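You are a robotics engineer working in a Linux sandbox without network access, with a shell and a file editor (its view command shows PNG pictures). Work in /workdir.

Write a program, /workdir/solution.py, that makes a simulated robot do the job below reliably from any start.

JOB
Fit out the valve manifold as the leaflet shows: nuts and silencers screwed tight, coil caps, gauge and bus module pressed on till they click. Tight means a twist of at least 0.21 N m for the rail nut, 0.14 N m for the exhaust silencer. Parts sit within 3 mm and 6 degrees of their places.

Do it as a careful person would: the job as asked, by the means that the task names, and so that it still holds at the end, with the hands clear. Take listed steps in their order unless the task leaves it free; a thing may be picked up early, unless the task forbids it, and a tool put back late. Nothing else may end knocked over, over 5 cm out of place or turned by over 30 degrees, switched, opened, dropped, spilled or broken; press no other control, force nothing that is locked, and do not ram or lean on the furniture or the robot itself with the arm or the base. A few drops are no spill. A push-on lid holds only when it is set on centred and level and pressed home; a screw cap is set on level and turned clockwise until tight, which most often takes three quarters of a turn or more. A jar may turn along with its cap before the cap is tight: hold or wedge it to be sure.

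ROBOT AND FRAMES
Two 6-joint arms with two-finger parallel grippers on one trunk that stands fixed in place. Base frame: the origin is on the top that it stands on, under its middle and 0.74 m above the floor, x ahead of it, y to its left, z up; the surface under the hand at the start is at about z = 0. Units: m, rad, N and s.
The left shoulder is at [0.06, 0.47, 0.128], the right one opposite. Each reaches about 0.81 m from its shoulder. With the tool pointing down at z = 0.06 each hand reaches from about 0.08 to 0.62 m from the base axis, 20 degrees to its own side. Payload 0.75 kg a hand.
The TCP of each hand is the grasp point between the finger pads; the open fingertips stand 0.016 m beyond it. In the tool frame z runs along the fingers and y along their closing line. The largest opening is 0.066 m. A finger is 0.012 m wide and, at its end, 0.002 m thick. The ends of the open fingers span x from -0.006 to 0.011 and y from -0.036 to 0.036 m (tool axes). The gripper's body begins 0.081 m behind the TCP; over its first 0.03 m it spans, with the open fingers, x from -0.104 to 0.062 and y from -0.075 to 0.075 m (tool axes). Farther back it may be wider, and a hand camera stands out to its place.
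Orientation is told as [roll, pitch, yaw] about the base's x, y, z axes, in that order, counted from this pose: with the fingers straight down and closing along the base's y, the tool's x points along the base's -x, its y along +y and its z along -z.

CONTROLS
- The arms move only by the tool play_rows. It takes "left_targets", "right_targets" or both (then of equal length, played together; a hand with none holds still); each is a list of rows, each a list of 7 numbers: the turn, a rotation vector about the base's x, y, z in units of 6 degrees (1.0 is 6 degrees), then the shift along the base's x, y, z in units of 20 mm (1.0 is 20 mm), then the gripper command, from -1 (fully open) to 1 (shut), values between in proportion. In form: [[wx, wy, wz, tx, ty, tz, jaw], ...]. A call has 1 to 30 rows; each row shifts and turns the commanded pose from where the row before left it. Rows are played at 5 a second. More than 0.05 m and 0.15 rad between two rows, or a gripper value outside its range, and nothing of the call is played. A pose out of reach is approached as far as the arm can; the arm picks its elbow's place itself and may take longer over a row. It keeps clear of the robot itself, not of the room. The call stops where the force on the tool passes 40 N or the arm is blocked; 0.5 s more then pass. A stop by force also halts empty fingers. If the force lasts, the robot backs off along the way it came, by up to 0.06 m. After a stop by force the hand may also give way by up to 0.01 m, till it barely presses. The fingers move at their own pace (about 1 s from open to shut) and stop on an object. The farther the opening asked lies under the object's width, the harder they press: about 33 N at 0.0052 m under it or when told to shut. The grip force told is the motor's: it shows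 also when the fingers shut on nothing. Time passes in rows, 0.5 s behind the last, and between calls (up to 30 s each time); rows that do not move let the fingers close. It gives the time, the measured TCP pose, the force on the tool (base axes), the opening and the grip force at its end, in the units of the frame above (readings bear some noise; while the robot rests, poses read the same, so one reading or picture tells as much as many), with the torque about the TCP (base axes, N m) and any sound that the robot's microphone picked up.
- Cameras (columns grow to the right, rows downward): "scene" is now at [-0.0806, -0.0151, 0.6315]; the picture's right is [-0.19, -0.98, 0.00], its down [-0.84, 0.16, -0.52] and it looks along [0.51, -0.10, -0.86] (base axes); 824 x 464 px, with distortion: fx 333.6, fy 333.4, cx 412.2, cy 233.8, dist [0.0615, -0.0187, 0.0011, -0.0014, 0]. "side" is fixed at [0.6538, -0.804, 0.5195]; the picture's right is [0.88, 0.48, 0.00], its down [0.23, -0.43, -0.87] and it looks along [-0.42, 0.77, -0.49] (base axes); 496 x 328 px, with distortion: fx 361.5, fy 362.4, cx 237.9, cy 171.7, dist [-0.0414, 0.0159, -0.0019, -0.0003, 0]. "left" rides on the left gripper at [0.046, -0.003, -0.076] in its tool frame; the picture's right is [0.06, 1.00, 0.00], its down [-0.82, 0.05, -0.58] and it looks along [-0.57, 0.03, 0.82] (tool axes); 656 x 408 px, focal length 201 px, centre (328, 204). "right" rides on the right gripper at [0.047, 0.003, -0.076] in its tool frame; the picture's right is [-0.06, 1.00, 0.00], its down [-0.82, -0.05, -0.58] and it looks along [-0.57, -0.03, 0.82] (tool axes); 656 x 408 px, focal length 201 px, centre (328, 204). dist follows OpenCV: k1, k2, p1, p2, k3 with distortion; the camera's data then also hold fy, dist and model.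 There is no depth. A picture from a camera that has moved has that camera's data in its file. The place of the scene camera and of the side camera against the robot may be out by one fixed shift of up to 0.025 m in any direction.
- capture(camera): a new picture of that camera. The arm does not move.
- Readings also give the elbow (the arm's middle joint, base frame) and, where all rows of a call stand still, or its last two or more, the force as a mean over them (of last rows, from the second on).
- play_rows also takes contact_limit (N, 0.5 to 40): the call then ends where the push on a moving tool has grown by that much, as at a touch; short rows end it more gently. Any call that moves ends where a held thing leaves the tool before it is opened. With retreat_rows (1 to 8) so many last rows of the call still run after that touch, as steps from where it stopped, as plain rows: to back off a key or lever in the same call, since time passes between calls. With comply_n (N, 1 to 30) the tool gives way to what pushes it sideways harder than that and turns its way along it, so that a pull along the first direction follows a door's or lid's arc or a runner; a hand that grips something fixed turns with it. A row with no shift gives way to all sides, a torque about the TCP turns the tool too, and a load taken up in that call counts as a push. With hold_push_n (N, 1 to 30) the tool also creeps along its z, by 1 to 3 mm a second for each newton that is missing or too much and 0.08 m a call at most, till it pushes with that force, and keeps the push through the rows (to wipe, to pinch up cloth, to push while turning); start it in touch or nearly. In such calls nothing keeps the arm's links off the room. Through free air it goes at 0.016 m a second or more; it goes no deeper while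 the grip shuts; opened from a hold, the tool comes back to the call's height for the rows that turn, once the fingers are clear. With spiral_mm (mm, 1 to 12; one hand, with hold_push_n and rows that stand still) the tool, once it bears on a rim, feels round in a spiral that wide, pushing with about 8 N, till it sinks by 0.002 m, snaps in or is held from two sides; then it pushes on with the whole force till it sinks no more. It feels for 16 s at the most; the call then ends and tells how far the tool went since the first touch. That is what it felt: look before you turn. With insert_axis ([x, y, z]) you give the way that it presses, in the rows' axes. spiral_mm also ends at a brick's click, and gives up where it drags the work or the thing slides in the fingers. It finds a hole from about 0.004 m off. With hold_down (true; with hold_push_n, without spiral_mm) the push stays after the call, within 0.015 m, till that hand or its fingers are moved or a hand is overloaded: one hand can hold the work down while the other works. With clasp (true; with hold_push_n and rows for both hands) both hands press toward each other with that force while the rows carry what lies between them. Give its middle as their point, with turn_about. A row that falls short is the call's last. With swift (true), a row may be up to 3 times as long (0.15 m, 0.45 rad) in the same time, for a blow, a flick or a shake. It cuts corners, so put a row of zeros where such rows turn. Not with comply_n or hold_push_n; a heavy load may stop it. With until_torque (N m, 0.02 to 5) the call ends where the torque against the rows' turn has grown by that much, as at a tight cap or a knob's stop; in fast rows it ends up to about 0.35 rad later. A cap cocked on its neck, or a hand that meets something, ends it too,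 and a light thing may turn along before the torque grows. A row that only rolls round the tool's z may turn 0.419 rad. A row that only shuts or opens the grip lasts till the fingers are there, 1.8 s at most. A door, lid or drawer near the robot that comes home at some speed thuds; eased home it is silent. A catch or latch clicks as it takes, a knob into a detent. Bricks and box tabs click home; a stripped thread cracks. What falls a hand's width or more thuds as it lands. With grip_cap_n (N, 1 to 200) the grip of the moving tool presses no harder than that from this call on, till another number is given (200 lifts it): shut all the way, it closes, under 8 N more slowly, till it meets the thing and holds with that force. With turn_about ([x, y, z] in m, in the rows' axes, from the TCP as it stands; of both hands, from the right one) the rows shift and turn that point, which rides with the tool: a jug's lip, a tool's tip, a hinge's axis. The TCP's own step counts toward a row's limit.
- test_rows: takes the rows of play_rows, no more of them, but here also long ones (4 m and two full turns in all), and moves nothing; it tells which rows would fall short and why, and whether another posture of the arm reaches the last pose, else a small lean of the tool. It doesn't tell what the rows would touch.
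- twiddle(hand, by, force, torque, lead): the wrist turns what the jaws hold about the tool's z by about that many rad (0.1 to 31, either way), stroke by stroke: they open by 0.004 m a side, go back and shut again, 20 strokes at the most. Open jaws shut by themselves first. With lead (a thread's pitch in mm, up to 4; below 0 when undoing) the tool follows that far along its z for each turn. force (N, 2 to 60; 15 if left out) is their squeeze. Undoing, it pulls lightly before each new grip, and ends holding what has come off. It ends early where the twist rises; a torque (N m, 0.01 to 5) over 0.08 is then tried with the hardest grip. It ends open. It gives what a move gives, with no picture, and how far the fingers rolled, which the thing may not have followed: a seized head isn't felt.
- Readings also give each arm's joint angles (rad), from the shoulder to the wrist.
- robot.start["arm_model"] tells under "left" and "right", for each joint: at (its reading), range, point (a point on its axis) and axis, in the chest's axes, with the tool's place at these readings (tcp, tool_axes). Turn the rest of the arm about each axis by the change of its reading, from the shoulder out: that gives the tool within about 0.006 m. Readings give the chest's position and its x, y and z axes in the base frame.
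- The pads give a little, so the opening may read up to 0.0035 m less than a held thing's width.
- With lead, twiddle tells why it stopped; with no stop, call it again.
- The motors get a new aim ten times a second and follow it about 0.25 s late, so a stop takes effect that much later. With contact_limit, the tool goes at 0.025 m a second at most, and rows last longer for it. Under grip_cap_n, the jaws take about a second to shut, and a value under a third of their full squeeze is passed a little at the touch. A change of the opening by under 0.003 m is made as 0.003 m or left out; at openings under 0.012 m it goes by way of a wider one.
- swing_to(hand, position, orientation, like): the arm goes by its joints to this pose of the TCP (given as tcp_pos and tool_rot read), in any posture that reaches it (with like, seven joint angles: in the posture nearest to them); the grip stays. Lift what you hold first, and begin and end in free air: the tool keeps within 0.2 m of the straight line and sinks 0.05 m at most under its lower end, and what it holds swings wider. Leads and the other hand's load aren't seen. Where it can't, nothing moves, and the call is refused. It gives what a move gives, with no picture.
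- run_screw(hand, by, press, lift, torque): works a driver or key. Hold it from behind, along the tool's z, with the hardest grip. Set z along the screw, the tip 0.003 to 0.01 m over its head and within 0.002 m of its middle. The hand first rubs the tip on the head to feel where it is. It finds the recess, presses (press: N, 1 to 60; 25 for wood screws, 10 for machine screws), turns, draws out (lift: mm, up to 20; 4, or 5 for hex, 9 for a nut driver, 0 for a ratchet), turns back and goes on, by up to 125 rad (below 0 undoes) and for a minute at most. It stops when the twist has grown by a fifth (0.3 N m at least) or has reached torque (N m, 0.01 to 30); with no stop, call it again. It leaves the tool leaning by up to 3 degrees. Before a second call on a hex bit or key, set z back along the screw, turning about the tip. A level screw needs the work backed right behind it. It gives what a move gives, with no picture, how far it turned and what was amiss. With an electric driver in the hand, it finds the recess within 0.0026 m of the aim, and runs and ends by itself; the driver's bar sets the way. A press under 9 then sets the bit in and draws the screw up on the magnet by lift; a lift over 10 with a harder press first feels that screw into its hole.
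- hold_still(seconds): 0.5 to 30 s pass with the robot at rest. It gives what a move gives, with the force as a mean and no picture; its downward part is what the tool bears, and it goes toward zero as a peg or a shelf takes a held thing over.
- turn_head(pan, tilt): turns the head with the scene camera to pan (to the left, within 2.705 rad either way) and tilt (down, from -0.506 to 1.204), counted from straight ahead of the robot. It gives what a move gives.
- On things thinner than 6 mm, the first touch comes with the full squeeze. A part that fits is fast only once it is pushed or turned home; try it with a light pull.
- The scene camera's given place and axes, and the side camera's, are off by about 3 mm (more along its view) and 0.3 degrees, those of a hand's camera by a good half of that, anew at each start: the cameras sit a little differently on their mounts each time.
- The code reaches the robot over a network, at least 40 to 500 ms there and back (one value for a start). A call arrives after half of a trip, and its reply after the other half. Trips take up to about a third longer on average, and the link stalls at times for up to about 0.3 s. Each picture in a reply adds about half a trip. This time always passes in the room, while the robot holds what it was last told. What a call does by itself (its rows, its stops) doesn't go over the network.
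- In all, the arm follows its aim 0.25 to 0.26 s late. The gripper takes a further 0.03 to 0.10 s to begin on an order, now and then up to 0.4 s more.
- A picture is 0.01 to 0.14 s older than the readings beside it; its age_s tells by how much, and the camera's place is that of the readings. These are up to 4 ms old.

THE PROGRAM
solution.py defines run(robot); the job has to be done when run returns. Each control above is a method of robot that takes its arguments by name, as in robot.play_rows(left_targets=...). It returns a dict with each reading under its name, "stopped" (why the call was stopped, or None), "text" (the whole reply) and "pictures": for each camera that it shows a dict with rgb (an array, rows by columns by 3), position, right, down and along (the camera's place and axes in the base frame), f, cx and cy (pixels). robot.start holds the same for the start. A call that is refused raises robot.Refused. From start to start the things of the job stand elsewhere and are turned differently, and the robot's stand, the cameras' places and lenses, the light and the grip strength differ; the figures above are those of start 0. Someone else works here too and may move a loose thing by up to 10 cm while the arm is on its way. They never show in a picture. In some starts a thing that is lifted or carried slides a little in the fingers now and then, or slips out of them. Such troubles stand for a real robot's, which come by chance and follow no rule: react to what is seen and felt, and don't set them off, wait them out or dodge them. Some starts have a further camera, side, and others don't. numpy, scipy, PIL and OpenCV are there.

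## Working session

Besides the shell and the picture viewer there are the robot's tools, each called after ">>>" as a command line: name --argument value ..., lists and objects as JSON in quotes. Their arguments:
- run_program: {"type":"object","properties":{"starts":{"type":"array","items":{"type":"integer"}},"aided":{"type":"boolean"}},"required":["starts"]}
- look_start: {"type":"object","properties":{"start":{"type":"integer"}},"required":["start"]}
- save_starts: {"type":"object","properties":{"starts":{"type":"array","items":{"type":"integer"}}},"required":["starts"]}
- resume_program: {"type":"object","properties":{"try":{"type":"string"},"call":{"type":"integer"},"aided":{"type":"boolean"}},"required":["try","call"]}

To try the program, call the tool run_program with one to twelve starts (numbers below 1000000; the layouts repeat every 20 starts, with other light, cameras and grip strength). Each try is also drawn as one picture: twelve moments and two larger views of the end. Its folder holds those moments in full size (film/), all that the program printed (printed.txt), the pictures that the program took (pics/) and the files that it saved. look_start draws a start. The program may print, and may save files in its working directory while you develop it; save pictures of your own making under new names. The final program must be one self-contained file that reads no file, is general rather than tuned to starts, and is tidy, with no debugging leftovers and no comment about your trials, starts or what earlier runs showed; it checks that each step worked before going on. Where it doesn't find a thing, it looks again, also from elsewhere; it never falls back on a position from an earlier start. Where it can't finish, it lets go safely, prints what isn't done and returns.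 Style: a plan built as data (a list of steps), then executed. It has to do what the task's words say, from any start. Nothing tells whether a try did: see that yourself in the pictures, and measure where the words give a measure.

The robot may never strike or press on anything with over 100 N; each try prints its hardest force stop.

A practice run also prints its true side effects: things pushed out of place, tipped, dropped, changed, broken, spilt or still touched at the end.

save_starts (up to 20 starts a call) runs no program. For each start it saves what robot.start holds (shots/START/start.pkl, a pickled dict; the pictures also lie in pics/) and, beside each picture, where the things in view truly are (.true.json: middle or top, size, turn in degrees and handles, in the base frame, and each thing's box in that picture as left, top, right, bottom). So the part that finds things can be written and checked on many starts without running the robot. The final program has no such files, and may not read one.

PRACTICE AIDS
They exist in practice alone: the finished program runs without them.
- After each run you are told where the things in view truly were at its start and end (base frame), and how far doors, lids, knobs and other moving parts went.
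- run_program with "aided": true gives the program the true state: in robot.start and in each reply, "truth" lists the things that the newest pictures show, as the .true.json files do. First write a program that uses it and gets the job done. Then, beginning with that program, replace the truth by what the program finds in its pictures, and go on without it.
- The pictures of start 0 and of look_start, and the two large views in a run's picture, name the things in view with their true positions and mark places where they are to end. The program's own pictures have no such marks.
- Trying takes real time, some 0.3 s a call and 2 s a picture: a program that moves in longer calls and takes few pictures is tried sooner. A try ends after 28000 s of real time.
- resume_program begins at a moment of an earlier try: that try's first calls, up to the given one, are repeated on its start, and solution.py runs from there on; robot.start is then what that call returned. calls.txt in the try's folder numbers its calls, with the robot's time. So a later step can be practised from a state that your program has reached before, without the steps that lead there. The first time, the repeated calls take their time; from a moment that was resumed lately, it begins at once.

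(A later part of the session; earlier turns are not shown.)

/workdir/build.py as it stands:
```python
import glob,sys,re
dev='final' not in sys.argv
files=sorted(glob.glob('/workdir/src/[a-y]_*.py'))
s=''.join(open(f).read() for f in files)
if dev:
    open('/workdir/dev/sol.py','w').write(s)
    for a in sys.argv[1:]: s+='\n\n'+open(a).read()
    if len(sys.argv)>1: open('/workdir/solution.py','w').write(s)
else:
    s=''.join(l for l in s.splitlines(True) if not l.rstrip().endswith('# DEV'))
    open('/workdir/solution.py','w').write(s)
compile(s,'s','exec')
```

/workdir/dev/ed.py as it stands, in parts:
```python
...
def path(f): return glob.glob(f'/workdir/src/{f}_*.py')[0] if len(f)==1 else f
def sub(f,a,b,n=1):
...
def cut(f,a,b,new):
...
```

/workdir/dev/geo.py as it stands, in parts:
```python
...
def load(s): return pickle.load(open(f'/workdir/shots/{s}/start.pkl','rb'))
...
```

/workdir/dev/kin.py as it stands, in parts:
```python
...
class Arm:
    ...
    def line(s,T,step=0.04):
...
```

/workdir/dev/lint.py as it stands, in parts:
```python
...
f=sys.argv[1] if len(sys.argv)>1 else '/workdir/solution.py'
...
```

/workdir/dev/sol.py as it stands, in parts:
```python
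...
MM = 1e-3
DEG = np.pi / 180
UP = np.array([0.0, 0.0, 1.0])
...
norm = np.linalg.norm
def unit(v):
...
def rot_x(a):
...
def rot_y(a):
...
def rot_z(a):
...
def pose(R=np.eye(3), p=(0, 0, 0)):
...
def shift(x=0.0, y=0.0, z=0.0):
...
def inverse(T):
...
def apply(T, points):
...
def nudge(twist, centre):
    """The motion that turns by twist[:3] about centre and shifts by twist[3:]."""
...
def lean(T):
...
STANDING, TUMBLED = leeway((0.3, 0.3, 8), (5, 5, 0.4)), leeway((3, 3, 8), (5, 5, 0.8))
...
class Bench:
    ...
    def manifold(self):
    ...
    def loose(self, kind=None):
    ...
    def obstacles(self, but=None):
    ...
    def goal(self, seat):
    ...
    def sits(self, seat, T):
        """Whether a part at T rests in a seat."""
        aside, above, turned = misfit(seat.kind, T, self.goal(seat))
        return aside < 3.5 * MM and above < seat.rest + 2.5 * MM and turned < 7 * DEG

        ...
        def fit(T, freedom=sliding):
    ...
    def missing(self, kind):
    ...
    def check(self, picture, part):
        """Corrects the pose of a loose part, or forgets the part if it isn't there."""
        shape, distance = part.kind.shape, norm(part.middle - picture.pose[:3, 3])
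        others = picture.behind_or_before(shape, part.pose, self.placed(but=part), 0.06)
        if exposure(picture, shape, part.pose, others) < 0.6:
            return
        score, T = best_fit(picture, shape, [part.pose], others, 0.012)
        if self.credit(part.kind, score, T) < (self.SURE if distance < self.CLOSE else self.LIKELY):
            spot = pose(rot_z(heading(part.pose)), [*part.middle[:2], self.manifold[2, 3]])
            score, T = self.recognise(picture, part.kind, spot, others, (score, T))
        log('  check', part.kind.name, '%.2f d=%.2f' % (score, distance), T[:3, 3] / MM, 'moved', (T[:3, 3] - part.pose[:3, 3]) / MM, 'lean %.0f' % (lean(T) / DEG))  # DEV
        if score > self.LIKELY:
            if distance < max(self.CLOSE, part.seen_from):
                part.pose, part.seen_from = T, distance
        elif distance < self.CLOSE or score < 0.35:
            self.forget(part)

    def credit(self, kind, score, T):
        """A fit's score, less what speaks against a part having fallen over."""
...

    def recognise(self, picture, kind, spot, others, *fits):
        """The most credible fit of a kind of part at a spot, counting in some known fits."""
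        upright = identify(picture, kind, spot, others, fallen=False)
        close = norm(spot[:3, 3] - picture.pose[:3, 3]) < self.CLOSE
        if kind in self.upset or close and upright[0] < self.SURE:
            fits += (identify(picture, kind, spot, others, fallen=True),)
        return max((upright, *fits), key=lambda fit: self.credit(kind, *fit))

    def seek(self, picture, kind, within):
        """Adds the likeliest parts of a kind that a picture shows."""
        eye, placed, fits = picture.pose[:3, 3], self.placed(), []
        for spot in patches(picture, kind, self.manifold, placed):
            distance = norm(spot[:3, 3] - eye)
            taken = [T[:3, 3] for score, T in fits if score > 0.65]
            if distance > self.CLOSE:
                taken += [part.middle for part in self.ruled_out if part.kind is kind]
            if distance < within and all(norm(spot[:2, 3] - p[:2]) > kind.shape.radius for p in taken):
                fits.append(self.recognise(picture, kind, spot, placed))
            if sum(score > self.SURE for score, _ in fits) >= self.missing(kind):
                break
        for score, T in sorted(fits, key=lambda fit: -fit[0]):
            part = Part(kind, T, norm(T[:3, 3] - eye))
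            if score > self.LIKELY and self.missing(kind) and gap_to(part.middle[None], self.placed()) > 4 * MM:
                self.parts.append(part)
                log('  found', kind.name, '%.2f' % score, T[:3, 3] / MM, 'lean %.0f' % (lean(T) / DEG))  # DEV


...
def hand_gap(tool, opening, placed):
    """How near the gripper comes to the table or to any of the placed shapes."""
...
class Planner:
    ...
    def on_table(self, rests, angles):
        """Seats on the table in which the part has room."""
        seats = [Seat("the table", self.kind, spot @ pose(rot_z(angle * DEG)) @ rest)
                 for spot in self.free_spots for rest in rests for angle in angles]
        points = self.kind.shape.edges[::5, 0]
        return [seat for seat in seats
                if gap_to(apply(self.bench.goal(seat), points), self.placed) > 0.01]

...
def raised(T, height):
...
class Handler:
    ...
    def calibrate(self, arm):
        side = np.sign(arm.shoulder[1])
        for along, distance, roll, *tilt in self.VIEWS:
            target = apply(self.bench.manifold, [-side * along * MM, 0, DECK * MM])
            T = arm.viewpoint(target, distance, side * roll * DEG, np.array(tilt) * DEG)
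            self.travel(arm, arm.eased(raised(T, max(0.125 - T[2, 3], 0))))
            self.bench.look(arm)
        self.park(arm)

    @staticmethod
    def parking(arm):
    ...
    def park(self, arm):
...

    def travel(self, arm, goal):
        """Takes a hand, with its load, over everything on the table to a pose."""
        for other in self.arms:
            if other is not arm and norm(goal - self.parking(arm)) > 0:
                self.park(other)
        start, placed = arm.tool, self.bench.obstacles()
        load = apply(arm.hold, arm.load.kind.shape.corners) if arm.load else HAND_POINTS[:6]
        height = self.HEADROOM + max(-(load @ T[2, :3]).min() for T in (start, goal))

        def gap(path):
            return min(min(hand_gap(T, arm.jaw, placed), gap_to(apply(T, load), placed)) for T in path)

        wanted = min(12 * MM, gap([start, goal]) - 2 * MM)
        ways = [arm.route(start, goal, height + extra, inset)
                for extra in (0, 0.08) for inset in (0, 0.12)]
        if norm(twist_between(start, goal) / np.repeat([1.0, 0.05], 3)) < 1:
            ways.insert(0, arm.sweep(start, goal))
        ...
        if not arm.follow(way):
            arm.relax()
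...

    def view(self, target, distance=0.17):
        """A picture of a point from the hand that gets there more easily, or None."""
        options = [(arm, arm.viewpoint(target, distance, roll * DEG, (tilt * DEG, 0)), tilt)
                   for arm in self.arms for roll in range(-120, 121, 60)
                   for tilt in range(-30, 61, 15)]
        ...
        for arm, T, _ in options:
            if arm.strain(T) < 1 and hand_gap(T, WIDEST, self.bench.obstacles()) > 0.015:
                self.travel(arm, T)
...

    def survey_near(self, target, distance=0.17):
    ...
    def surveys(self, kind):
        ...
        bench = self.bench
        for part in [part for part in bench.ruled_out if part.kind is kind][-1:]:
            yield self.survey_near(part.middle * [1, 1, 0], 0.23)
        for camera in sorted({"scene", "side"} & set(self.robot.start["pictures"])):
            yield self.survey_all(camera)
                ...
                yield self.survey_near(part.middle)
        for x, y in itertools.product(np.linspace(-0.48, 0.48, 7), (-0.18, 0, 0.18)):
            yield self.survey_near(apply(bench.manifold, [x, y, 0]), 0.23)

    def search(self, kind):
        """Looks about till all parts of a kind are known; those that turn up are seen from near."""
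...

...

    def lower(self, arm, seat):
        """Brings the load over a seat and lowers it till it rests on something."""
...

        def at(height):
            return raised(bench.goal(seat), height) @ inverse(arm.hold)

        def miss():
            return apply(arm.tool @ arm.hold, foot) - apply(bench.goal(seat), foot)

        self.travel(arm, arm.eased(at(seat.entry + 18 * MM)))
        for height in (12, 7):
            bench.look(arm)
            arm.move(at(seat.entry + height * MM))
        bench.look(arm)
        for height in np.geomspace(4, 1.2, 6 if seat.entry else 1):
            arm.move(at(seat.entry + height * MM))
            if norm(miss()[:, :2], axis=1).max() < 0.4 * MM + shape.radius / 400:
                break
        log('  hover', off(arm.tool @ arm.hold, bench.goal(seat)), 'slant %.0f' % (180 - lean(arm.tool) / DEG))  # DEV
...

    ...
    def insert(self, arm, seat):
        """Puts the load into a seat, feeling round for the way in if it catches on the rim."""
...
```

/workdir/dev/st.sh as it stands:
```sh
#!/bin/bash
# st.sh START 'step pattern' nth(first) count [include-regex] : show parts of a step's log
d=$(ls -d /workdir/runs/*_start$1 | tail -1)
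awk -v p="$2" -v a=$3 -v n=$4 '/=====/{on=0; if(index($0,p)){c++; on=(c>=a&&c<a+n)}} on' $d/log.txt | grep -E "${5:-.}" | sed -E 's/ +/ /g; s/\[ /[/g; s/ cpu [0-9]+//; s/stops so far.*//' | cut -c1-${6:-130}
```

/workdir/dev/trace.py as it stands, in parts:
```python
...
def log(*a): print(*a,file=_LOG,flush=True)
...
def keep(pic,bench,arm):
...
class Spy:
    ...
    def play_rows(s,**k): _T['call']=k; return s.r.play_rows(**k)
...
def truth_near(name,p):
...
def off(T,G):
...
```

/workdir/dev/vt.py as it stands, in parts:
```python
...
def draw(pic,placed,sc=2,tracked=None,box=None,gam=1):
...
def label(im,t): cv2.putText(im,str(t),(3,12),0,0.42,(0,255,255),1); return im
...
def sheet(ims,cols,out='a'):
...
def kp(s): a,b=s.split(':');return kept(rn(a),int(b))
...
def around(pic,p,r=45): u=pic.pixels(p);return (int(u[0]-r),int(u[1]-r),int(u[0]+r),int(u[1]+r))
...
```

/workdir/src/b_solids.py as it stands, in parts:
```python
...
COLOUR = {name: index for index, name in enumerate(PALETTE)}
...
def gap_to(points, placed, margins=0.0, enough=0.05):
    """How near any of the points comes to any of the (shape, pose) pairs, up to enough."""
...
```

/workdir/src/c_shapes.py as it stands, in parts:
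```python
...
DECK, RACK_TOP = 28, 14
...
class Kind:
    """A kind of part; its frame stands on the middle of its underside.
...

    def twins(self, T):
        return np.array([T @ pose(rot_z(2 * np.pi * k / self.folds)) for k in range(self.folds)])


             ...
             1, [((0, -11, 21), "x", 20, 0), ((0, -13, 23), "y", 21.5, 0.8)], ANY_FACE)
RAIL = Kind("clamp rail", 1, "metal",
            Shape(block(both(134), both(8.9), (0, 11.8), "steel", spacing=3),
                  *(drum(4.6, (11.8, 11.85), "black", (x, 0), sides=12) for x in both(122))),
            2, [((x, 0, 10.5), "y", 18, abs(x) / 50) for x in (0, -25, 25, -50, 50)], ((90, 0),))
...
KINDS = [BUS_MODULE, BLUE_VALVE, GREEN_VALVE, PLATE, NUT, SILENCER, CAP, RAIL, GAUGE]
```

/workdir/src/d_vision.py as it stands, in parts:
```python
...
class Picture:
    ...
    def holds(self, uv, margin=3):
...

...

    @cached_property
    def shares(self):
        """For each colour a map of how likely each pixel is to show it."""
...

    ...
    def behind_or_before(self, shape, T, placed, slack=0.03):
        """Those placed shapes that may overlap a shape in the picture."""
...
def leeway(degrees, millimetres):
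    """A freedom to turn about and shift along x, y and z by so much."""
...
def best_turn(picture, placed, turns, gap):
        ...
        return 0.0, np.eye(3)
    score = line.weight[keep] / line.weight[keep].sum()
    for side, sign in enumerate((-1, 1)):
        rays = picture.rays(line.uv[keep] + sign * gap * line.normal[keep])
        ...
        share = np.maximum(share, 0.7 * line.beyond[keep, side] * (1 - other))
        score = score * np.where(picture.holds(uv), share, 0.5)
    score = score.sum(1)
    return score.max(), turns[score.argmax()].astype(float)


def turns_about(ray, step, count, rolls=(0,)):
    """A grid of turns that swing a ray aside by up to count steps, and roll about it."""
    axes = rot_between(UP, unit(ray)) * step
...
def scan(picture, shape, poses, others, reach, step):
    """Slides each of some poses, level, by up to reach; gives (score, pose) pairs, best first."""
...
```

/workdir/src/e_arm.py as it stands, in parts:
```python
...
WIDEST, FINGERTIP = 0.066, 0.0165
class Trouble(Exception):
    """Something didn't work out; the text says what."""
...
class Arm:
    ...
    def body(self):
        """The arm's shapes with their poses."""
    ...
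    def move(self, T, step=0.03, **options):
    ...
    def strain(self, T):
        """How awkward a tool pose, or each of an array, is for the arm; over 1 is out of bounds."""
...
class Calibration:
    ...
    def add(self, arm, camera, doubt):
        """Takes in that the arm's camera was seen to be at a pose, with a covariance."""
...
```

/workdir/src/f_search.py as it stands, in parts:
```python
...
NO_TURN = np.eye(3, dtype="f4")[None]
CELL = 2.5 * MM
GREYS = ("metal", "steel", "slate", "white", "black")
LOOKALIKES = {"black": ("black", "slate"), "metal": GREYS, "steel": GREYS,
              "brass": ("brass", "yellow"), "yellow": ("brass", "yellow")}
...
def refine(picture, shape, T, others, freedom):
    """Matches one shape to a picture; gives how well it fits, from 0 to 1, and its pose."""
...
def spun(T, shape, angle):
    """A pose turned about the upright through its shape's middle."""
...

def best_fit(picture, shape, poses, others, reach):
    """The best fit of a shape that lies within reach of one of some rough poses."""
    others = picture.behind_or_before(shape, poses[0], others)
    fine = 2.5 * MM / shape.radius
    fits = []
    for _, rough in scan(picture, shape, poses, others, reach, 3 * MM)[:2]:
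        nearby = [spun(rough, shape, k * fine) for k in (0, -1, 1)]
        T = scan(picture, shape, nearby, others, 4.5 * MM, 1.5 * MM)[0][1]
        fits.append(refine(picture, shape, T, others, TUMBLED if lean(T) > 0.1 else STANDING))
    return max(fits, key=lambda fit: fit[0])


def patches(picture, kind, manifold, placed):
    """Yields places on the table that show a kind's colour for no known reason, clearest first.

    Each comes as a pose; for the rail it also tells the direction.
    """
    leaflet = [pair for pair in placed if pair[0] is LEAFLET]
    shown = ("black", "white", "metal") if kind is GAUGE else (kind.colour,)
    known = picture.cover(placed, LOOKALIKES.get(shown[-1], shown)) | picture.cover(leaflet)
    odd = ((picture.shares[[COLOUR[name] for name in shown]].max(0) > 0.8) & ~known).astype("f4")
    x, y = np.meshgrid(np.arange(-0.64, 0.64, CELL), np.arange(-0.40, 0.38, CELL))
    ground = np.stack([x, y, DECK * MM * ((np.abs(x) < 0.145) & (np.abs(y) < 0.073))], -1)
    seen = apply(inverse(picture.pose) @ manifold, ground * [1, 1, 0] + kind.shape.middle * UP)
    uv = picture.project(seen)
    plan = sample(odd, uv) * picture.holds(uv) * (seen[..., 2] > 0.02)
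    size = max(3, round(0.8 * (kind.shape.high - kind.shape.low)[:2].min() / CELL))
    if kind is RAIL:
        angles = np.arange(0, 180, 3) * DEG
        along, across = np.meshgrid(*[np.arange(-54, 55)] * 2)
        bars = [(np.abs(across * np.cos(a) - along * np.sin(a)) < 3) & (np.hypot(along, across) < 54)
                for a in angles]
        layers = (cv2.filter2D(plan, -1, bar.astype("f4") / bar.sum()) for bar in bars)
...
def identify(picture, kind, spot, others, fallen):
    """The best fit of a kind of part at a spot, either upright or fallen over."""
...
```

```bash
cd /workdir && cat > /tmp/e2.py <<'E'
import sys; sys.path.insert(0,'dev')
from ed import *
sub('c','RAIL = Kind("clamp rail", 1, "metal",','RAIL = Kind("clamp rail", 1, "steel",')
cut('c','    @cached_property\n    def rests','    def twins','''    def level(self, R):
        """Its pose, so turned, on a level top, with its main colour over the origin."""
        main = next(s.middle for s in self.shape.solids if s.colour == COLOUR[self.colour])
        return pose(R, [*-(R @ main)[:2], -(self.shape.corners @ R[2]).min()])

    @cached_property
    def rests(self):
        """The poses in which it can lie on a level top, upright first."""
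        return [self.level(rot_x(a * DEG) @ rot_y(b * DEG)) for a, b in ((0, 0), *self.falls)]

    @cached_property
    def attitudes(self):
        """Poses, turned every way, in which it touches a level top."""
        step = np.pi / 8
        return [self.level(rot_z(yaw) @ rot_y(tilt) @ rot_z(spin))
                for tilt in np.arange(9) * step
                for yaw in np.linspace(0, 2 * np.pi, max(round(16 * np.sin(tilt)), 1), False)
                for spin in np.arange(max(16 // self.folds, 1)) * step]

''')
sub('d','''    score = line.weight[keep] / line.weight[keep].sum()
''','''    score, contrast = line.weight[keep] / line.weight[keep].sum(), 0
    faint = COLOUR["steel"] in placed[0][0].colours
''')
sub('d','''        score = score * np.where(picture.holds(uv), share, 0.5)
    score = score.sum(1)
''','''        score = score * np.where(picture.holds(uv), share, 0.5)
        if faint:
            contrast = contrast + sign * picture.tones[row, column]
    if faint:
        score = score * np.minimum(norm(contrast, axis=-1) / 0.1, 1)
    score = score.sum(1)
''')
cut('f','def best_fit(','def patches(','''def best_fit(picture, shape, poses, others, reach):
    """The best fit of a shape that lies flat within reach of one of some rough poses."""
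    others = picture.behind_or_before(shape, poses[0], others)
    fine = 2.5 * MM / shape.radius
    fits = []
    for _, rough in scan(picture, shape, poses, others, reach, 3 * MM)[:2]:
        nearby = [spun(rough, shape, k * fine) for k in (0, -1, 1)]
        T = scan(picture, shape, nearby, others, 4.5 * MM, 1.5 * MM)[0][1]
        fits.append(refine(picture, shape, T, others, TUMBLED if lean(T) > 0.1 else STANDING))
    return max(fits, key=lambda fit: fit[0])


def clearance(shape, T, others):
    return gap_to(apply(T, shape.edges[::5, 0]), others, enough=0.02)


def free_fit(picture, shape, T, others):
    """The best fit of a shape near a pose, however it may be tilted or raised."""
    for size in np.array([6, 5, 4, 3]) * MM:
        middle, reach = apply(T, shape.middle), (shape.high - shape.low) / 2
        turns = T[:3, :3].T * size / np.sqrt(reach @ reach - reach ** 2)[:, None]
        twists = np.r_[np.c_[turns, np.zeros((3, 3))],
                       [np.r_[0, 0, 0, 2 * size * unit(middle - picture.pose[:3, 3])]]]
        poses = [T] + [nudge(sign * twist, middle) @ T for twist in twists for sign in (-1, 1)]
        T = scan(picture, shape, poses, others, size, size / 2)[0][1]
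    for _ in range(2):
        score, T = refine(picture, shape, T, others, leeway(8, 5))
    sunk = -min(clearance(shape, T, others), apply(T, shape.corners)[:, 2].min())
    return score - 20 * max(abs(sunk) - 3 * MM, 0), T


''')
open(path('f'),'a').write('''

def identify_propped(picture, kind, spot, others):
    """The best fit of a part that shows at a spot, if it lies on or against other things."""
    shape, eye = kind.shape, picture.pose[:3, 3]
    ray = apply(spot, shape.middle * UP) - eye
    others = picture.behind_or_before(shape, spot, others)
    attitudes = kind.attitudes
    if kind is RAIL:
        attitudes = [shift(x) @ kind.level(rot_z(yaw * DEG) @ rot_y(tilt * DEG) @ rest[:3, :3])
                     for x in (-0.06, -0.02, 0.02, 0.06) for yaw in range(-6, 7, 3)
                     for tilt in range(-21, 22, 7) for rest in kind.rests]
    poses = []
    for T, level in itertools.product(attitudes, LEVELS):
        height = level + apply(T, shape.middle)[2]
        T = pose(spot[:3, :3], [*(eye + ray * (height - eye[2]) / ray[2])[:2], level]) @ T
        if abs(clearance(shape, T, others)) < 8 * MM:
            poses.append(T)
    rough = scan(picture, shape, poses, others, 0.016, 4 * MM)[:8]
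    fits = [free_fit(picture, shape, T, others) for score, T in rough if score > 0.3]
    return max(fits, key=lambda fit: fit[0], default=(0, spot))
''')
sub('f','CELL = 2.5 * MM\n','CELL = 2.5 * MM\nLEVELS = np.array([0, RACK_TOP, DECK, DECK + 20, DECK + 34, DECK + 48]) * MM\n')
sub('h','''        points = self.kind.shape.edges[::5, 0]
        return [seat for seat in seats
                if gap_to(apply(self.bench.goal(seat), points), self.placed) > 0.01]''','''        return [seat for seat in seats
                if clearance(self.kind.shape, self.bench.goal(seat), self.placed) > 0.01]''')
# bench
sub('g','''        score, T = best_fit(picture, shape, [part.pose], others, 0.012)
''','''        score, T = best_fit(picture, shape, [part.pose], others, 0.012)
        if self.may_be_propped(picture, part.kind, part.pose) and clearance(shape, T, others) < 6 * MM:
            score, T = max((score, T), free_fit(picture, shape, T, others), key=lambda fit: fit[0])
''')
cut('g','    def recognise(','    def seek(','''    def may_be_propped(self, picture, kind, T):
        """Whether a part near T may lie on or against something, and the picture can tell."""
        return kind in self.upset and norm(T[:3, 3] - picture.pose[:3, 3]) < 1.4 * self.CLOSE

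    def recognise(self, picture, kind, spot, others, *fits):
        """The most credible fit of a kind of part at a spot, counting in some known fits."""
        upright = identify(picture, kind, spot, others, fallen=False)
        fits = [upright, *fits]
        close = norm(spot[:3, 3] - picture.pose[:3, 3]) < self.CLOSE
        if kind in self.upset or close and upright[0] < self.SURE:
            fits.append(identify(picture, kind, spot, others, fallen=True))
        if self.may_be_propped(picture, kind, spot) and max(score for score, _ in fits) < 0.88:
            fits.append(identify_propped(picture, kind, spot, others))
        return max(fits, key=lambda fit: self.credit(kind, *fit))

''')
sub('g','''        return aside < 3.5 * MM and above < seat.rest + 2.5 * MM and turned < 7 * DEG''',
'''        slack = 3 * MM + seat.kind.shape.radius / 50
        return aside < slack and above < seat.rest + 2.7 * MM and turned < 7 * DEG''')
# handling
sub('i','''        for other in self.arms:
            if other is not arm and norm(goal - self.parking(arm)) > 0:
                self.park(other)
        start, placed = arm.tool, self.bench.obstacles()
''','''        for other in self.arms:
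            if other is not arm and not other.load and norm(goal - self.parking(arm)) > 0:
                self.park(other)
        start, placed = arm.tool, self.in_the_way_of(arm)
''')
sub('i','''    def travel(self, arm, goal):''','''    def in_the_way_of(self, arm):
        """What an arm has to keep clear of; the other arm makes room unless it holds something."""
        return self.bench.obstacles() + [
            pair for other in self.arms if other is not arm and other.load
            for pair in [*other.body(), (other.load.kind.shape, other.tool @ other.hold)]]

    def travel(self, arm, goal):''')
sub('i','''                   for arm in self.arms for roll in range(-120, 121, 60)''','''                   for arm in self.arms if not arm.load for roll in range(-120, 121, 60)''')
sub('i','hand_gap(T, WIDEST, self.bench.obstacles()) > 0.015','hand_gap(T, WIDEST, self.in_the_way_of(arm)) > 0.025')
sub('i','"""A picture of a point from the hand that gets there more easily, or None."""','"""A picture of a point from the free hand that gets there more easily, or None."""')
cut('i','        for x, y in itertools.product(np.linspace(-0.48','    def search(','''        grid = np.mgrid[-0.48:0.49:0.16, -0.18:0.19:0.18, 0:1].reshape(3, -1).T
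        for target in sorted(apply(bench.manifold, grid), key=lambda point: norm(point - last)):
            yield self.survey_near(target, 0.23)

''')
sub('i','''        for part in [part for part in bench.ruled_out if part.kind is kind][-1:]:
            yield self.survey_near(part.middle * [1, 1, 0], 0.23)
''','''        last = bench.manifold[:3, 3]
        for part in [part for part in bench.ruled_out if part.kind is kind][-1:]:
            last = part.middle * [1, 1, 0]
            yield self.survey_near(last, 0.23)
''')
sub('i','''            return raised(bench.goal(seat), height) @ inverse(arm.hold)

        def miss():''','''            return raised(bench.goal(seat), height) @ inverse(arm.hold)

        def look():
            bench.look(arm)
            if arm.strain(at(seat.entry)) > 1.5 or hand_gap(at(0), arm.opening, bench.obstacles()) < -3 * MM:
                raise Trouble(f"the {seat.kind.name} has shifted too far in the fingers")

        def miss():''')
sub('i','''            bench.look(arm)
            arm.move(at(seat.entry + height * MM))
        bench.look(arm)
''','''            look()
            arm.move(at(seat.entry + height * MM))
        look()
        if seat.kind is RAIL and seat.entry:
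            self.sight_rail(arm)
''')
sub('i','''    def lower(self, arm, seat):''','''    def sight_rail(self, arm):
        """Has the other hand look at an end of the rail, as the hand that holds it sees neither well."""
        T = arm.tool @ arm.hold
        end = max(apply(T, [[-0.1, 0, 0], [0.1, 0, 0]]), key=lambda p: norm(p - arm.shoulder))
        picture = self.view(end)
        if picture:
            freedom = np.kron(np.eye(2), T[:3, :3]) @ leeway((0.3, 0.3, 0.2), (5, 0.3, 0.7))
            others = self.bench.placed() + arm.body()
            fits = [refine(picture, RAIL.shape, T @ shift(x * MM), others, freedom)
                    for x in range(-20, 21, 4)]
            score, seen = max(fits, key=lambda fit: fit[0])
            log('  sight', np.array([f[0] for f in fits]) * 100, off(seen, T), truth_near(RAIL.name, T[:3, 3]), seen[:3, 3] / MM)  # DEV
            keep(picture, self.bench, arm)  # DEV
            if score > 0.6:
                arm.hold = inverse(arm.tool) @ seen

    def lower(self, arm, seat):''')
E
python /tmp/e2.py && cat > dev/inject.py <<'E'


import zlib
INJ=dict(p={'clamp rail':3},default=1,tries=8)
_done=Counter()
_rng=np.random.default_rng(zlib.crc32(os.getcwd().encode()))
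def _play(s,**k):
    _T['call']=k
    import sys
    fr=sys._getframe();st=[]
    while fr: st.append(fr);fr=fr.f_back
    names=[f.f_code.co_name for f in st]
    if 'travel' in names and names[names.index('travel')+1]=='lower':
        loc=st[names.index('travel')+1].f_locals;seat=loc['seat'];key=loc['arm'].name+'_targets';rows=k[key]
        if not seat.name.startswith(('the table','the rack')) and len(rows)>5 and len(rows)<30 and _done[seat.name]<INJ['p'].get(seat.kind.name,INJ['default']):
            _done[seat.name]+=1
            cut_=max(1,len(rows)-int(_rng.integers(1,7)))
            rows=rows[:cut_]+[r[:6]+[-1.] for r in rows[cut_:cut_+2]]+[[0]*6+[-1.]]*3
            o=dict(s.r.play_rows(**{key:rows}));o['text']+='\nINJECTED: left the tool';return o
    return s.r.play_rows(**k)
Spy.play_rows=_play
E
export OMP_NUM_THREADS=1; python build.py dev/trace.py dev/inject.py && python dev/lint.py | grep -v long | head; cd dev; cat > t48.py <<'E'
from vt import *
# t48.py kindword start:n ... : seek a missing kind in kept pictures
ims=[]
for a in sys.argv[2:]:
    pic=kp(a);b=pic.b;k=[k for k in KINDS if sys.argv[1] in k.name][0];b.upset.add(k)
    if not b.missing(k): b.parts.remove(min(b.loose(k),key=lambda p:norm(p.middle-pic.pose[:3,3])))
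    n=len(b.parts);t=time.time();b.seek(pic,k,.345);print(a,'%.1fs'%(time.time()-t),[(t['centre'],t['tilt']) for t in pic.d['truth'] or [] if t['name']==k.name and all(norm(p.middle-t['centre'])>.01 for p in b.parts[:n])],[p.middle*1000 for p in b.parts[n:]])
    pl=b.placed();ims.append(label(draw(pic,pl if len(b.parts)>n else [],1,tracked=[len(pl)-1]),a))
sheet(ims,2)
E
python t48.py clamp 29:64 29:65 29:67 29:68; python ev1.py clamp; python t15.py | tail -5
```

```text
unused globals []
unknown attrs ['Refused', '_getframe', 'co_name', 'crc32', 'default_rng', 'environ', 'equations', 'extract_stack', 'f_back', 'f_code', 'f_locals', 'flush', 'getcwd', 'integers', 'makedirs', 'neighbors', 'process_time', 'simplices', 'start']
unused attrs ['table']
  found clamp rail 0.69 [ 456.22 -103.43    8.47] lean 8
29:64 4.2s [([0.462, -0.098, 0.014], 8)] [array([ 456.99, -103.59,   14.34])]
  found clamp rail 0.75 [ 455.73 -100.9    10.74] lean 89
29:65 3.2s [([0.462, -0.098, 0.014], 8)] [array([ 461.24, -103.09,   10.86])]
  found clamp rail 0.81 [ 456.76 -100.66    8.56] lean 6
29:67 3.0s [([0.462, -0.098, 0.014], 8)] [array([ 457.41, -100.58,   14.44])]
  found clamp rail 0.93 [ 456.5  -101.2     9.23] lean 7
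29:68 4.0s [([0.462, -0.098, 0.014], 8)] [array([ 457.25, -101.23,   15.1 ])]
amp rail 14 up [0.7  0.73 0.94] margin [-0.06  0.05  0.44] worst ['20:061', '23:036', '20:060']
15 l1.4 l3.0 l0.9* l1.1* l2.3* l4.0* r1.1 l0.1 l1.6* r0.0 r0.1 r0.2 r0.3 r0.4 r0.3 r2.1 6s
16 l0.7 l1.2 l0.8 l0.9 l2.5 l1.9 r1.4 l0.5 l1.4 r0.1 r1.6 l0.1 l1.2 r1.6 r0.2 r0.6 2s
17 l0.8 l1.1 l1.5 r1.4 l1.0* l4.0 l1.2 l0.1 l0.7* r0.0 r0.0 r0.8 r0.3 r0.9 r1.8 r3.4 5s
18 l0.7 l1.1 l0.9 l2.7 l1.8 l3.5 r2.8 l0.0 l3.0 r0.4 r1.9 l0.1 r3.0 r1.8 r0.7 r3.8 3s
19 l0.8 l0.8 l0.9 l1.1 l1.8 l3.8 l0.2 l0.0 r1.3 r0.4 r1.3 r1.9 r1.0 r0.8 r1.6 r1.8 3s
```

>>> run_program --starts '[104]' --aided true

```text
start 104: the program ran to its end; ended at 3929 s after 2233 calls; force stops 0; side effects: none; picture: runs/022_start104/film.png
truly, at the start (base frame, m): blue valve middle [0.18, 0.017, 0.019], turned 4.0 degrees; green valve middle [0.366, 0.278, 0.019], turned 113.0 degrees; blue valve middle [0.475, 0.245, 0.019], turned -163.0 degrees; blanking plate middle [0.503, 0.355, 0.017], turned -88.0 degrees; green valve middle [0.234, 0.217, 0.019], turned -3.0 degrees; blue valve middle [0.498, 0.12, 0.019], turned 114.0 degrees; clamp rail middle [0.443, -0.072, 0.006], turned -81.0 degrees; coil cap middle [0.464, -0.398, 0.013], turned 35.0 degrees; coil cap middle [0.232, -0.329, 0.013], turned -1.0 degrees; coil cap middle [0.247, -0.221, 0.013], turned -176.0 degrees; coil cap middle [0.371, -0.409, 0.013], turned 146.0 degrees; coil cap middle [0.194, -0.069, 0.013], turned 111.0 degrees; rail nut middle [0.123, 0.304, 0.008], turned -125.0 degrees; rail nut middle [0.319, 0.35, 0.008], turned 126.0 degrees; exhaust silencer middle [0.622, -0.284, 0.024], turned 171.0 degrees; exhaust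 silencer middle [0.362, -0.362, 0.024], turned 98.0 degrees
truly, at the end (base frame, m): blue valve middle [0.315, 0.017, 0.047], turned -91.0 degrees; green valve middle [0.315, 0.051, 0.047], turned -90.0 degrees; blue valve middle [0.315, 0.085, 0.047], turned -90.0 degrees; blanking plate middle [0.315, -0.017, 0.045], turned -91.0 degrees; green valve middle [0.315, -0.051, 0.047], turned -91.0 degrees; blue valve middle [0.315, -0.085, 0.047], turned -91.0 degrees; clamp rail middle [0.302, 0.001, 0.068], turned -90.0 degrees; coil cap middle [0.464, -0.398, 0.013], turned 35.0 degrees; coil cap middle [0.232, -0.329, 0.013], turned -1.0 degrees; coil cap middle [0.247, -0.221, 0.013], turned -176.0 degrees; coil cap middle [0.371, -0.409, 0.013], turned 146.0 degrees; coil cap middle [0.08, -0.151, 0.013], turned 169.0 degrees; rail nut middle [0.302, -0.122, 0.082], turned -42.0 degrees; rail nut middle [0.302, 0.122, 0.082], turned 69.0 degrees; exhaust silencer middle [0.622, -0.284, 0.024], turned 171.0 degrees; exhaust silencer middle [0.362, -0.362, 0.024], turned 98.0 degrees
set on blue valve (station 1): the blue valve slipped out of the fingers
set on green valve (station 2): the green valve slipped out of the fingers
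set on blue valve (station 3): the rows must be a list of 1 to 30 entries
set on blue valve (station 3): the left arm was stopped on its way
set on blanking plate (station 4): the blanking plate slipped out of the fingers
set on green valve (station 5): the green valve slipped out of the fingers
set on green valve (station 5): the green valve has shifted too far in the fingers
set on blue valve (station 6): the blue valve slipped out of the fingers
set on clamp rail (the studs): the clamp rail slipped out of the fingers
set on clamp rail (the studs): the clamp rail slipped out of the fingers
set on clamp rail (the studs): the clamp rail slipped out of the fingers
set on rail nut (stud 1): the rail nut slipped out of the fingers
set on rail nut (stud 2): the rail nut slipped out of the fingers
tighten rail nut (stud 2): the rail nut does not get tight
tighten rail nut (stud 2): the rail nut can't be made out
tighten rail nut (stud 2): the rail nut does not get tight
tighten rail nut (stud 2): the rail nut does not get tight
tighten rail nut (stud 2): the rail nut does not get tight
tighten rail nut (stud 2): the rail nut does not get tight
tighten rail nut (stud 2): the rail nut does not get tight
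tighten rail nut (stud 2): the rail nut does not get tight
Not done: tighten rail nut (stud 2); tighten rail nut (stud 1)
```

```bash
cd /workdir && dev/st.sh 104 'tighten rail nut' 1 1 'grip height' 60 | awk '{printf "%s ",$3}'; echo; dev/st.sh 104 'tighten rail nut' 1 1 '.' 170 | awk '/grip height/{c++} c>=8&&c<=10' | grep -v -E "hand sup|pic" | sed -E 's/\[[-0-9. ]+\] F/F/' | head -70
```

```text
-3.44 -3.73 -3.80 -4.00 -3.84 -3.91 -3.74 -4.05 -3.76 -3.84 -3.76 -3.71 -3.38 -3.98 -4.12 -3.47 
 grip height -4.05 r[-0.1 0.8 -0.1] t[0.4 -0. -1. ]
1607.0 r n1 F [-4. -6. -0.] Mz 0.00 op 26.7/33
1608.2 r n2 F [5. 9. 8.] Mz -0.01 op 26.7/33
1617.8 r n30 until_torque=0.15 F [1. 2. 2.] Mz 0.09 op 26.7/33
1618.9 r n0 F [5. 9. 5.] Mz 0.03 op 26.7/32
1620.1 r n1 F [0. 0. -1.] Mz 0.05 op 37.7/0
1622.7 r n9 F [6. 8. 3.] Mz 0.04 op 37.7/0
 locate rail nut 0.80 r[0. 0. 0.] t[0. -0.2 0.3] ([0.302, -0.122, 0.082], 50.0, 180, [0.074, 0.09])
1624.4 r n0 F [-9. -14. -2.] Mz 0.03 op 37.7/0
1625.4 r n0 F [-7. -9. 0.] Mz 0.01 op 37.7/0
 grip height -3.76 r[0.1 0. 0.3] t[-0.1 0.3 -0.4]
1626.6 r n1 F [-7. -10. -0.] Mz -0.03 op 26.5/33
1627.8 r n2 F [-2. -4. 2.] Mz 0.00 op 26.5/33
1638.2 r n30 until_torque=0.15 F [-3. -4. 0.] Mz -0.03 op 26.5/33
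1639.3 r n0 F [-3. -4. -3.] Mz -0.04 op 26.5/33
1640.5 r n1 F [1. -0. -1.] Mz 0.02 op 37.5/0
1643.1 r n9 F [2. 1. 1.] Mz -0.03 op 37.5/0
 locate rail nut 0.79 r[0. 0. 0.] t[-0.2 0.1 -0.1] ([0.303, -0.122, 0.082], -150.0, 180, [0.074, 0.09])
1644.8 r n0 F [3. 3. 6.] Mz -0.03 op 37.5/1
1645.8 r n0 F [-2. -3. 6.] Mz -0.05 op 37.7/0
1646.8 r n0 F [-4. -9. 0.] Mz -0.01 op 37.5/1
 grip height -3.84 r[-0. 0.3 -0.1] t[0.7 -0.1 -0.5]
1648.0 r n1 F [-3. -4. 3.] Mz 0.07 op 26.0/33
1649.3 r n2 F [-3. -3. 3.] Mz -0.02 op 26.0/33
1661.7 r n30 until_torque=0.15 F [-2. -3. 4.] Mz 0.01 op 26.0/33
1662.7 r n0 F [-2. -1. -1.] Mz -0.02 op 26.0/33
1664.0 r n1 F [-3. -3. -3.] Mz 0.04 op 38.0/0
1666.8 r n9 F [3. 3. -1.] Mz -0.06 op 38.0/0
 locate rail nut 0.80 r[0. 0. 0.] t[-0.1 -0.3 0.1] ([0.303, -0.122, 0.082], 9.0, 180, [0.074, 0.09])
1668.4 r n0 F [-9. -13. -1.] Mz -0.02 op 38.0/0
1669.4 r n0 F [-7. -11. -1.] Mz 0.03 op 38.0/0
```

```bash
cd /workdir && dev/st.sh 104 'set on rail nut' 2 3 'pic|rail nut|TROUBLE|load' 120 | sed -E 's/change.*//' | tr '\n' '|' | cut -c1-3000; echo;  dev/st.sh 104 'set on clamp' 1 4 'pic|clamp|TROUBLE|sight' 220 | tr '\n' '|' | cut -c1-3000
```

```text
===== set on rail nut (stud 1)| pic 141| locate rail nut 0.05 r[0. -0.8 0. ] t[-0.5 -0.8 -0.4] ([0.307, 0.231, 0.008], 73.0, 0, [0.0, 0.016])| pic 142| found rail nut 0.92 [311.3 229.6 0.1] lean 0| pic 143| check rail nut 0.91 d=0.15 [311.3 229.6 0.3] moved [-0.1 0.1 0.3] lean 0| pick miss [0.6 0.2 -0. ] cost 0.0| load sup 0.94>0.94 ext 89 | pic 144| load sup 0.96>0.96 ext 89 | pic 145| load sup 0.96>0.96 ext 89 | pic 146| load sup 0.93>0.93 ext 89 | pic 147| lowered rail nut True r[0.1 0.1 -0.1] t[0.2 -0. 7.6] ([0.302, 0.122, 0.089], 56.0, 0, [0.081, 0.097])| pic 148| locate rail nut 0.94 r[0.5 0.5 3.1] t[-0.2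 -0.5 1.4] ([0.302, 0.122, 0.089], 56.0, 0, [0.081, 0.097])|===== set on rail nut (stud 2)| pic 159| check rail nut 0.86 d=0.15 [127.9 304.7 0.1] moved [0.5 -0.1 0.4] lean 0| pick miss [-0.3 -0.4 0.4] cost 2.9|TROUBLE the rail nut slipped out of the fingers|===== set on rail nut (stud 2)| pic 160| locate rail nut 0.04 r[0.3 0.2 -0. ] t[-0.3 0.1 0. ] ([0.187, -0.006, 0.008], 130.0, 180, [0.0, 0.016])| pic 161| pic 162| found rail nut 0.80 [186.3 -6.3 -0.3] lean 0| pic 163| check rail nut 0.91 d=0.17 [187.9 -5.5 -0.4] moved [1.6 0.7 -0.1] lean 0| pic 164| check rail nut 0.89 d=0.15 [187.4 -6.3 -0.7] moved [-0.5 -0.8 -0.3] lean 0| pick miss [0.4 -0.2 -0.7] cost 0.0| load sup 0.76>0.76 ext 87 | pic 165| load sup 0.76>0.76 ext 87 | pic 166| load sup 0.75>0.75 ext 88 | pic 167| load sup 0.76>0.89 ext 86 | pic 168| lowered rail nut False r[-9. 0.2 -0.2] t[-0.4 -1.9 6.9] ([0.302, -0.122, 0.092], 177.0, 179, [0.083, 0.1])| load sup 0.88>0.88 ext 86 | pic 169| load sup 0.90>0.90 ext 87 | pic 170| load sup 0.91>0.91 ext 87 | pic 171| load sup 0.77>0.77 ext 87 | pic 172| lowered rail nut True r[0.4 -0.1 0. ] t[0.6 1.3 8.6] ([0.303, -0.121, 0.094], 177.0, 177, [0.085, 0.103])| pic 173| locate rail nut 0.26 r[-3.6 1.8 0.6] t[-1.3 -2.3 3. ] ([0.302, -0.122, 0.082], -179.0, 180, [0.074, 0.09])| check rail nut 0.81 d=0.14 [302.6 -124.3 69.5] moved [-1.7 -1.7 -12.8] lean 3|

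===== set on clamp rail (the studs)| pic 117| check clamp rail 0.98 d=0.17 [443.9 -75.3 -0.6] moved [-3.2 -2.3 -0.6] lean 0| pic 118| check clamp rail 0.97 d=0.15 [443.5 -74.3 -1. ] moved [-0.3 1.1 -0.4] lean 0| pick miss [0.2 -0.5 -0.7] cost 1.9|TROUBLE the clamp rail slipped out of the fingers|===== set on clamp rail (the studs)| pic 119| locate clamp rail 0.23 r[-0.1 -0.4 0.1] t[-0.3 0.3 0.8] ([0.468, -0.067, 0.006], -79.0, 180, [0.0, 0.012])| pic 120| found clamp rail 0.91 [469.6 -69.5 -0.1] lean 0| pic 121| check clamp rail 0.86 d=0.17 [469.8 -69.6 0.1] moved [0.2 -0.1 0.2] lean 0| pic 122| check clamp rail 0.98 d=0.17 [470.2 -69.8 -0.3] moved [0.3 -0.2 -0.4] lean 0| pic 123| check clamp rail 0.99 d=0.15 [470.1 -68.9 -1. ] moved [-0.1 0.9 -0.7] lean 0| pick miss [0.1 -0.8 -1.2] cost 2.0|TROUBLE the clamp rail slipped out of the fingers|===== set on clamp rail (the studs)| pic 124| locate clamp rail 0.22 r[-0.5 -0.3 -0.1] t[-0.6 0.2 1. ] ([0.471, -0.065, 0.006], -77.0, 180, [0.0, 0.012])| pic 125| found clamp rail 0.91 [472.7 -68. 0. ] lean 0| pic 126| check clamp rail 0.98 d=0.17 [472.7 -67.9 -0.6] moved [-0. 0.1 -0.6] lean 0| pic 127| check clamp rail 0.98 d=0.15 [472.7 -66. -1.2] moved [0.1 1.9 -0.6] lean 0| pick miss [-0.4 0.2 -0.5] cost 2.1|TROUBLE the clamp rail slipped out of the fingers|===== set on clamp rail (the studs)| pic 128| locate clamp rail 0.23 r[-0.5 -0.1 -0. ] t[-0.1 -0. 1.3] ([0.449, -0.029, 0.006], -90.0, 180, [0.0, 0.012])| pic 129| found clamp rail 0.88 [449.5 -15.9 0.4] lean 0| pic 130| check clamp rail 0.80 d=0.17 [450.8 -32.2 -0. ] moved [1.2 -16.3 -0.4] lean 0| pic 131| check clamp rail 0.98 d=0.17 [451. -32.4 -0.8] moved [0.3 -0.2 -0.8] lean 0| pic 132| check clamp rail 0.99 d=0.15 [451. -30. -0.9] moved [-0. 2.5 -0. ] lean 0| pick miss [-0.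 -0.4 -0.3] cost 2.0| pic 133| pic 134| pic 135| pic 136| sight [70.5 71.9 72.3 73.7 86.1 85.6 76.8 76.2 73. 72.1 73.7] r[0. -0.1 -0.2] t[-3.3 -0.1 -0.6] ([0.301, -0.003, 0.097], -90.0, 180, [0.09, 0.104]) [303.5 -5.1 91.5]| pic 137| pic 138| lowered clamp rail True r[0.2 0.1 -0.1] t[-0.4 -0.6 -0.1] ([0.302, 0.001, 0.068], -90.0, 180, [0.062, 0.074])| pic 139| locate clamp rail 0.93 r[0. -0.5 0.2] t[-1.5 0.3 0.6] ([0.302, 0.001, 0.068], -90.0, 180, [0.062, 0.074])|
```

```bash
cd /workdir/dev && export OMP_NUM_THREADS=1 && cat > t49.py <<'E'
from vt import *
ims=[]
for n in (142,143,159,144,162,163,164,165):
    pic=kp('104:%d'%n);p=min([np.array(t['centre']) for t in pic.d['truth'] if t['name']=='rail nut' and (n<160 or t['tilt']>90)],key=lambda p:norm(p-pic.d['tool'][:3,3]))
    if n==142: p=np.array([.311,.23,.008])
    r=int(201*.026/norm(p-pic.pose[:3,3]));ims.append(label(draw(pic,[],80/r,box=around(pic,p,r)),pic.name))
sheet(ims,8,'b')
ims=[label(draw(kp('104:%d'%n),[],1),n) for n in (118,123,137,139)]
sheet(ims,2);a=cv2.imread('/workdir/v/a.png');b=cv2.imread('/workdir/v/b.png');cv2.imwrite('/workdir/v/a.png',np.vstack([cv2.resize(b,(a.shape[1],164)),a]))
E
python t49.py
```

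```text
Traceback (most recent call last):
  File "/workdir/dev/t49.py", line 4, in <module>
    pic=kp('104:%d'%n);p=min([np.array(t['centre']) for t in pic.d['truth'] if t['name']=='rail nut' and (n<160 or t['tilt']>90)],key=lambda p:norm(p-pic.d['tool'][:3,3]))
                         ~~~^^^^^^^^^^^^^^^^^^^^^^^^^^^^^^^^^^^^^^^^^^^^^^^^^^^^^^^^^^^^^^^^^^^^^^^^^^^^^^^^^^^^^^^^^^^^^^^^^^^^^^^^^^^^^^^^^^^^^^^^^^^^^^^^^^^^^^^^^^^^^^^
  File "/workdir/dev/t49.py", line 4, in <lambda>
    pic=kp('104:%d'%n);p=min([np.array(t['centre']) for t in pic.d['truth'] if t['name']=='rail nut' and (n<160 or t['tilt']>90)],key=lambda p:norm(p-pic.d['tool'][:3,3]))
                                                                                                                                                      ~~~~~^^^^^^^^
KeyError: 'tool'
```

View /workdir/v/a.png

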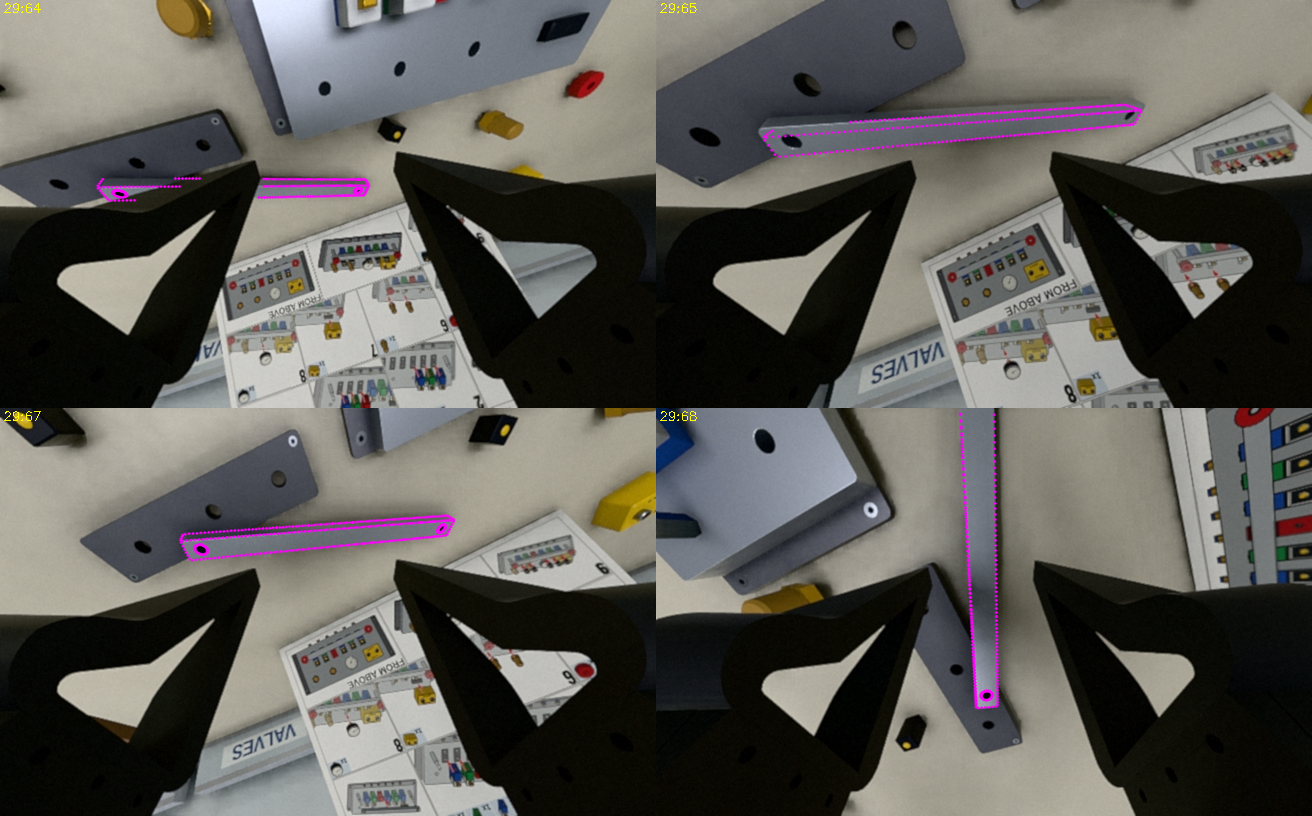

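```bash
cd /workdir/dev && export OMP_NUM_THREADS=1 && sed -i "s/pic.d\['tool'\]\[:3,3\]/pic.pose[:3,3]/" t49.py && python t49.py
```

```text
(no output)
```

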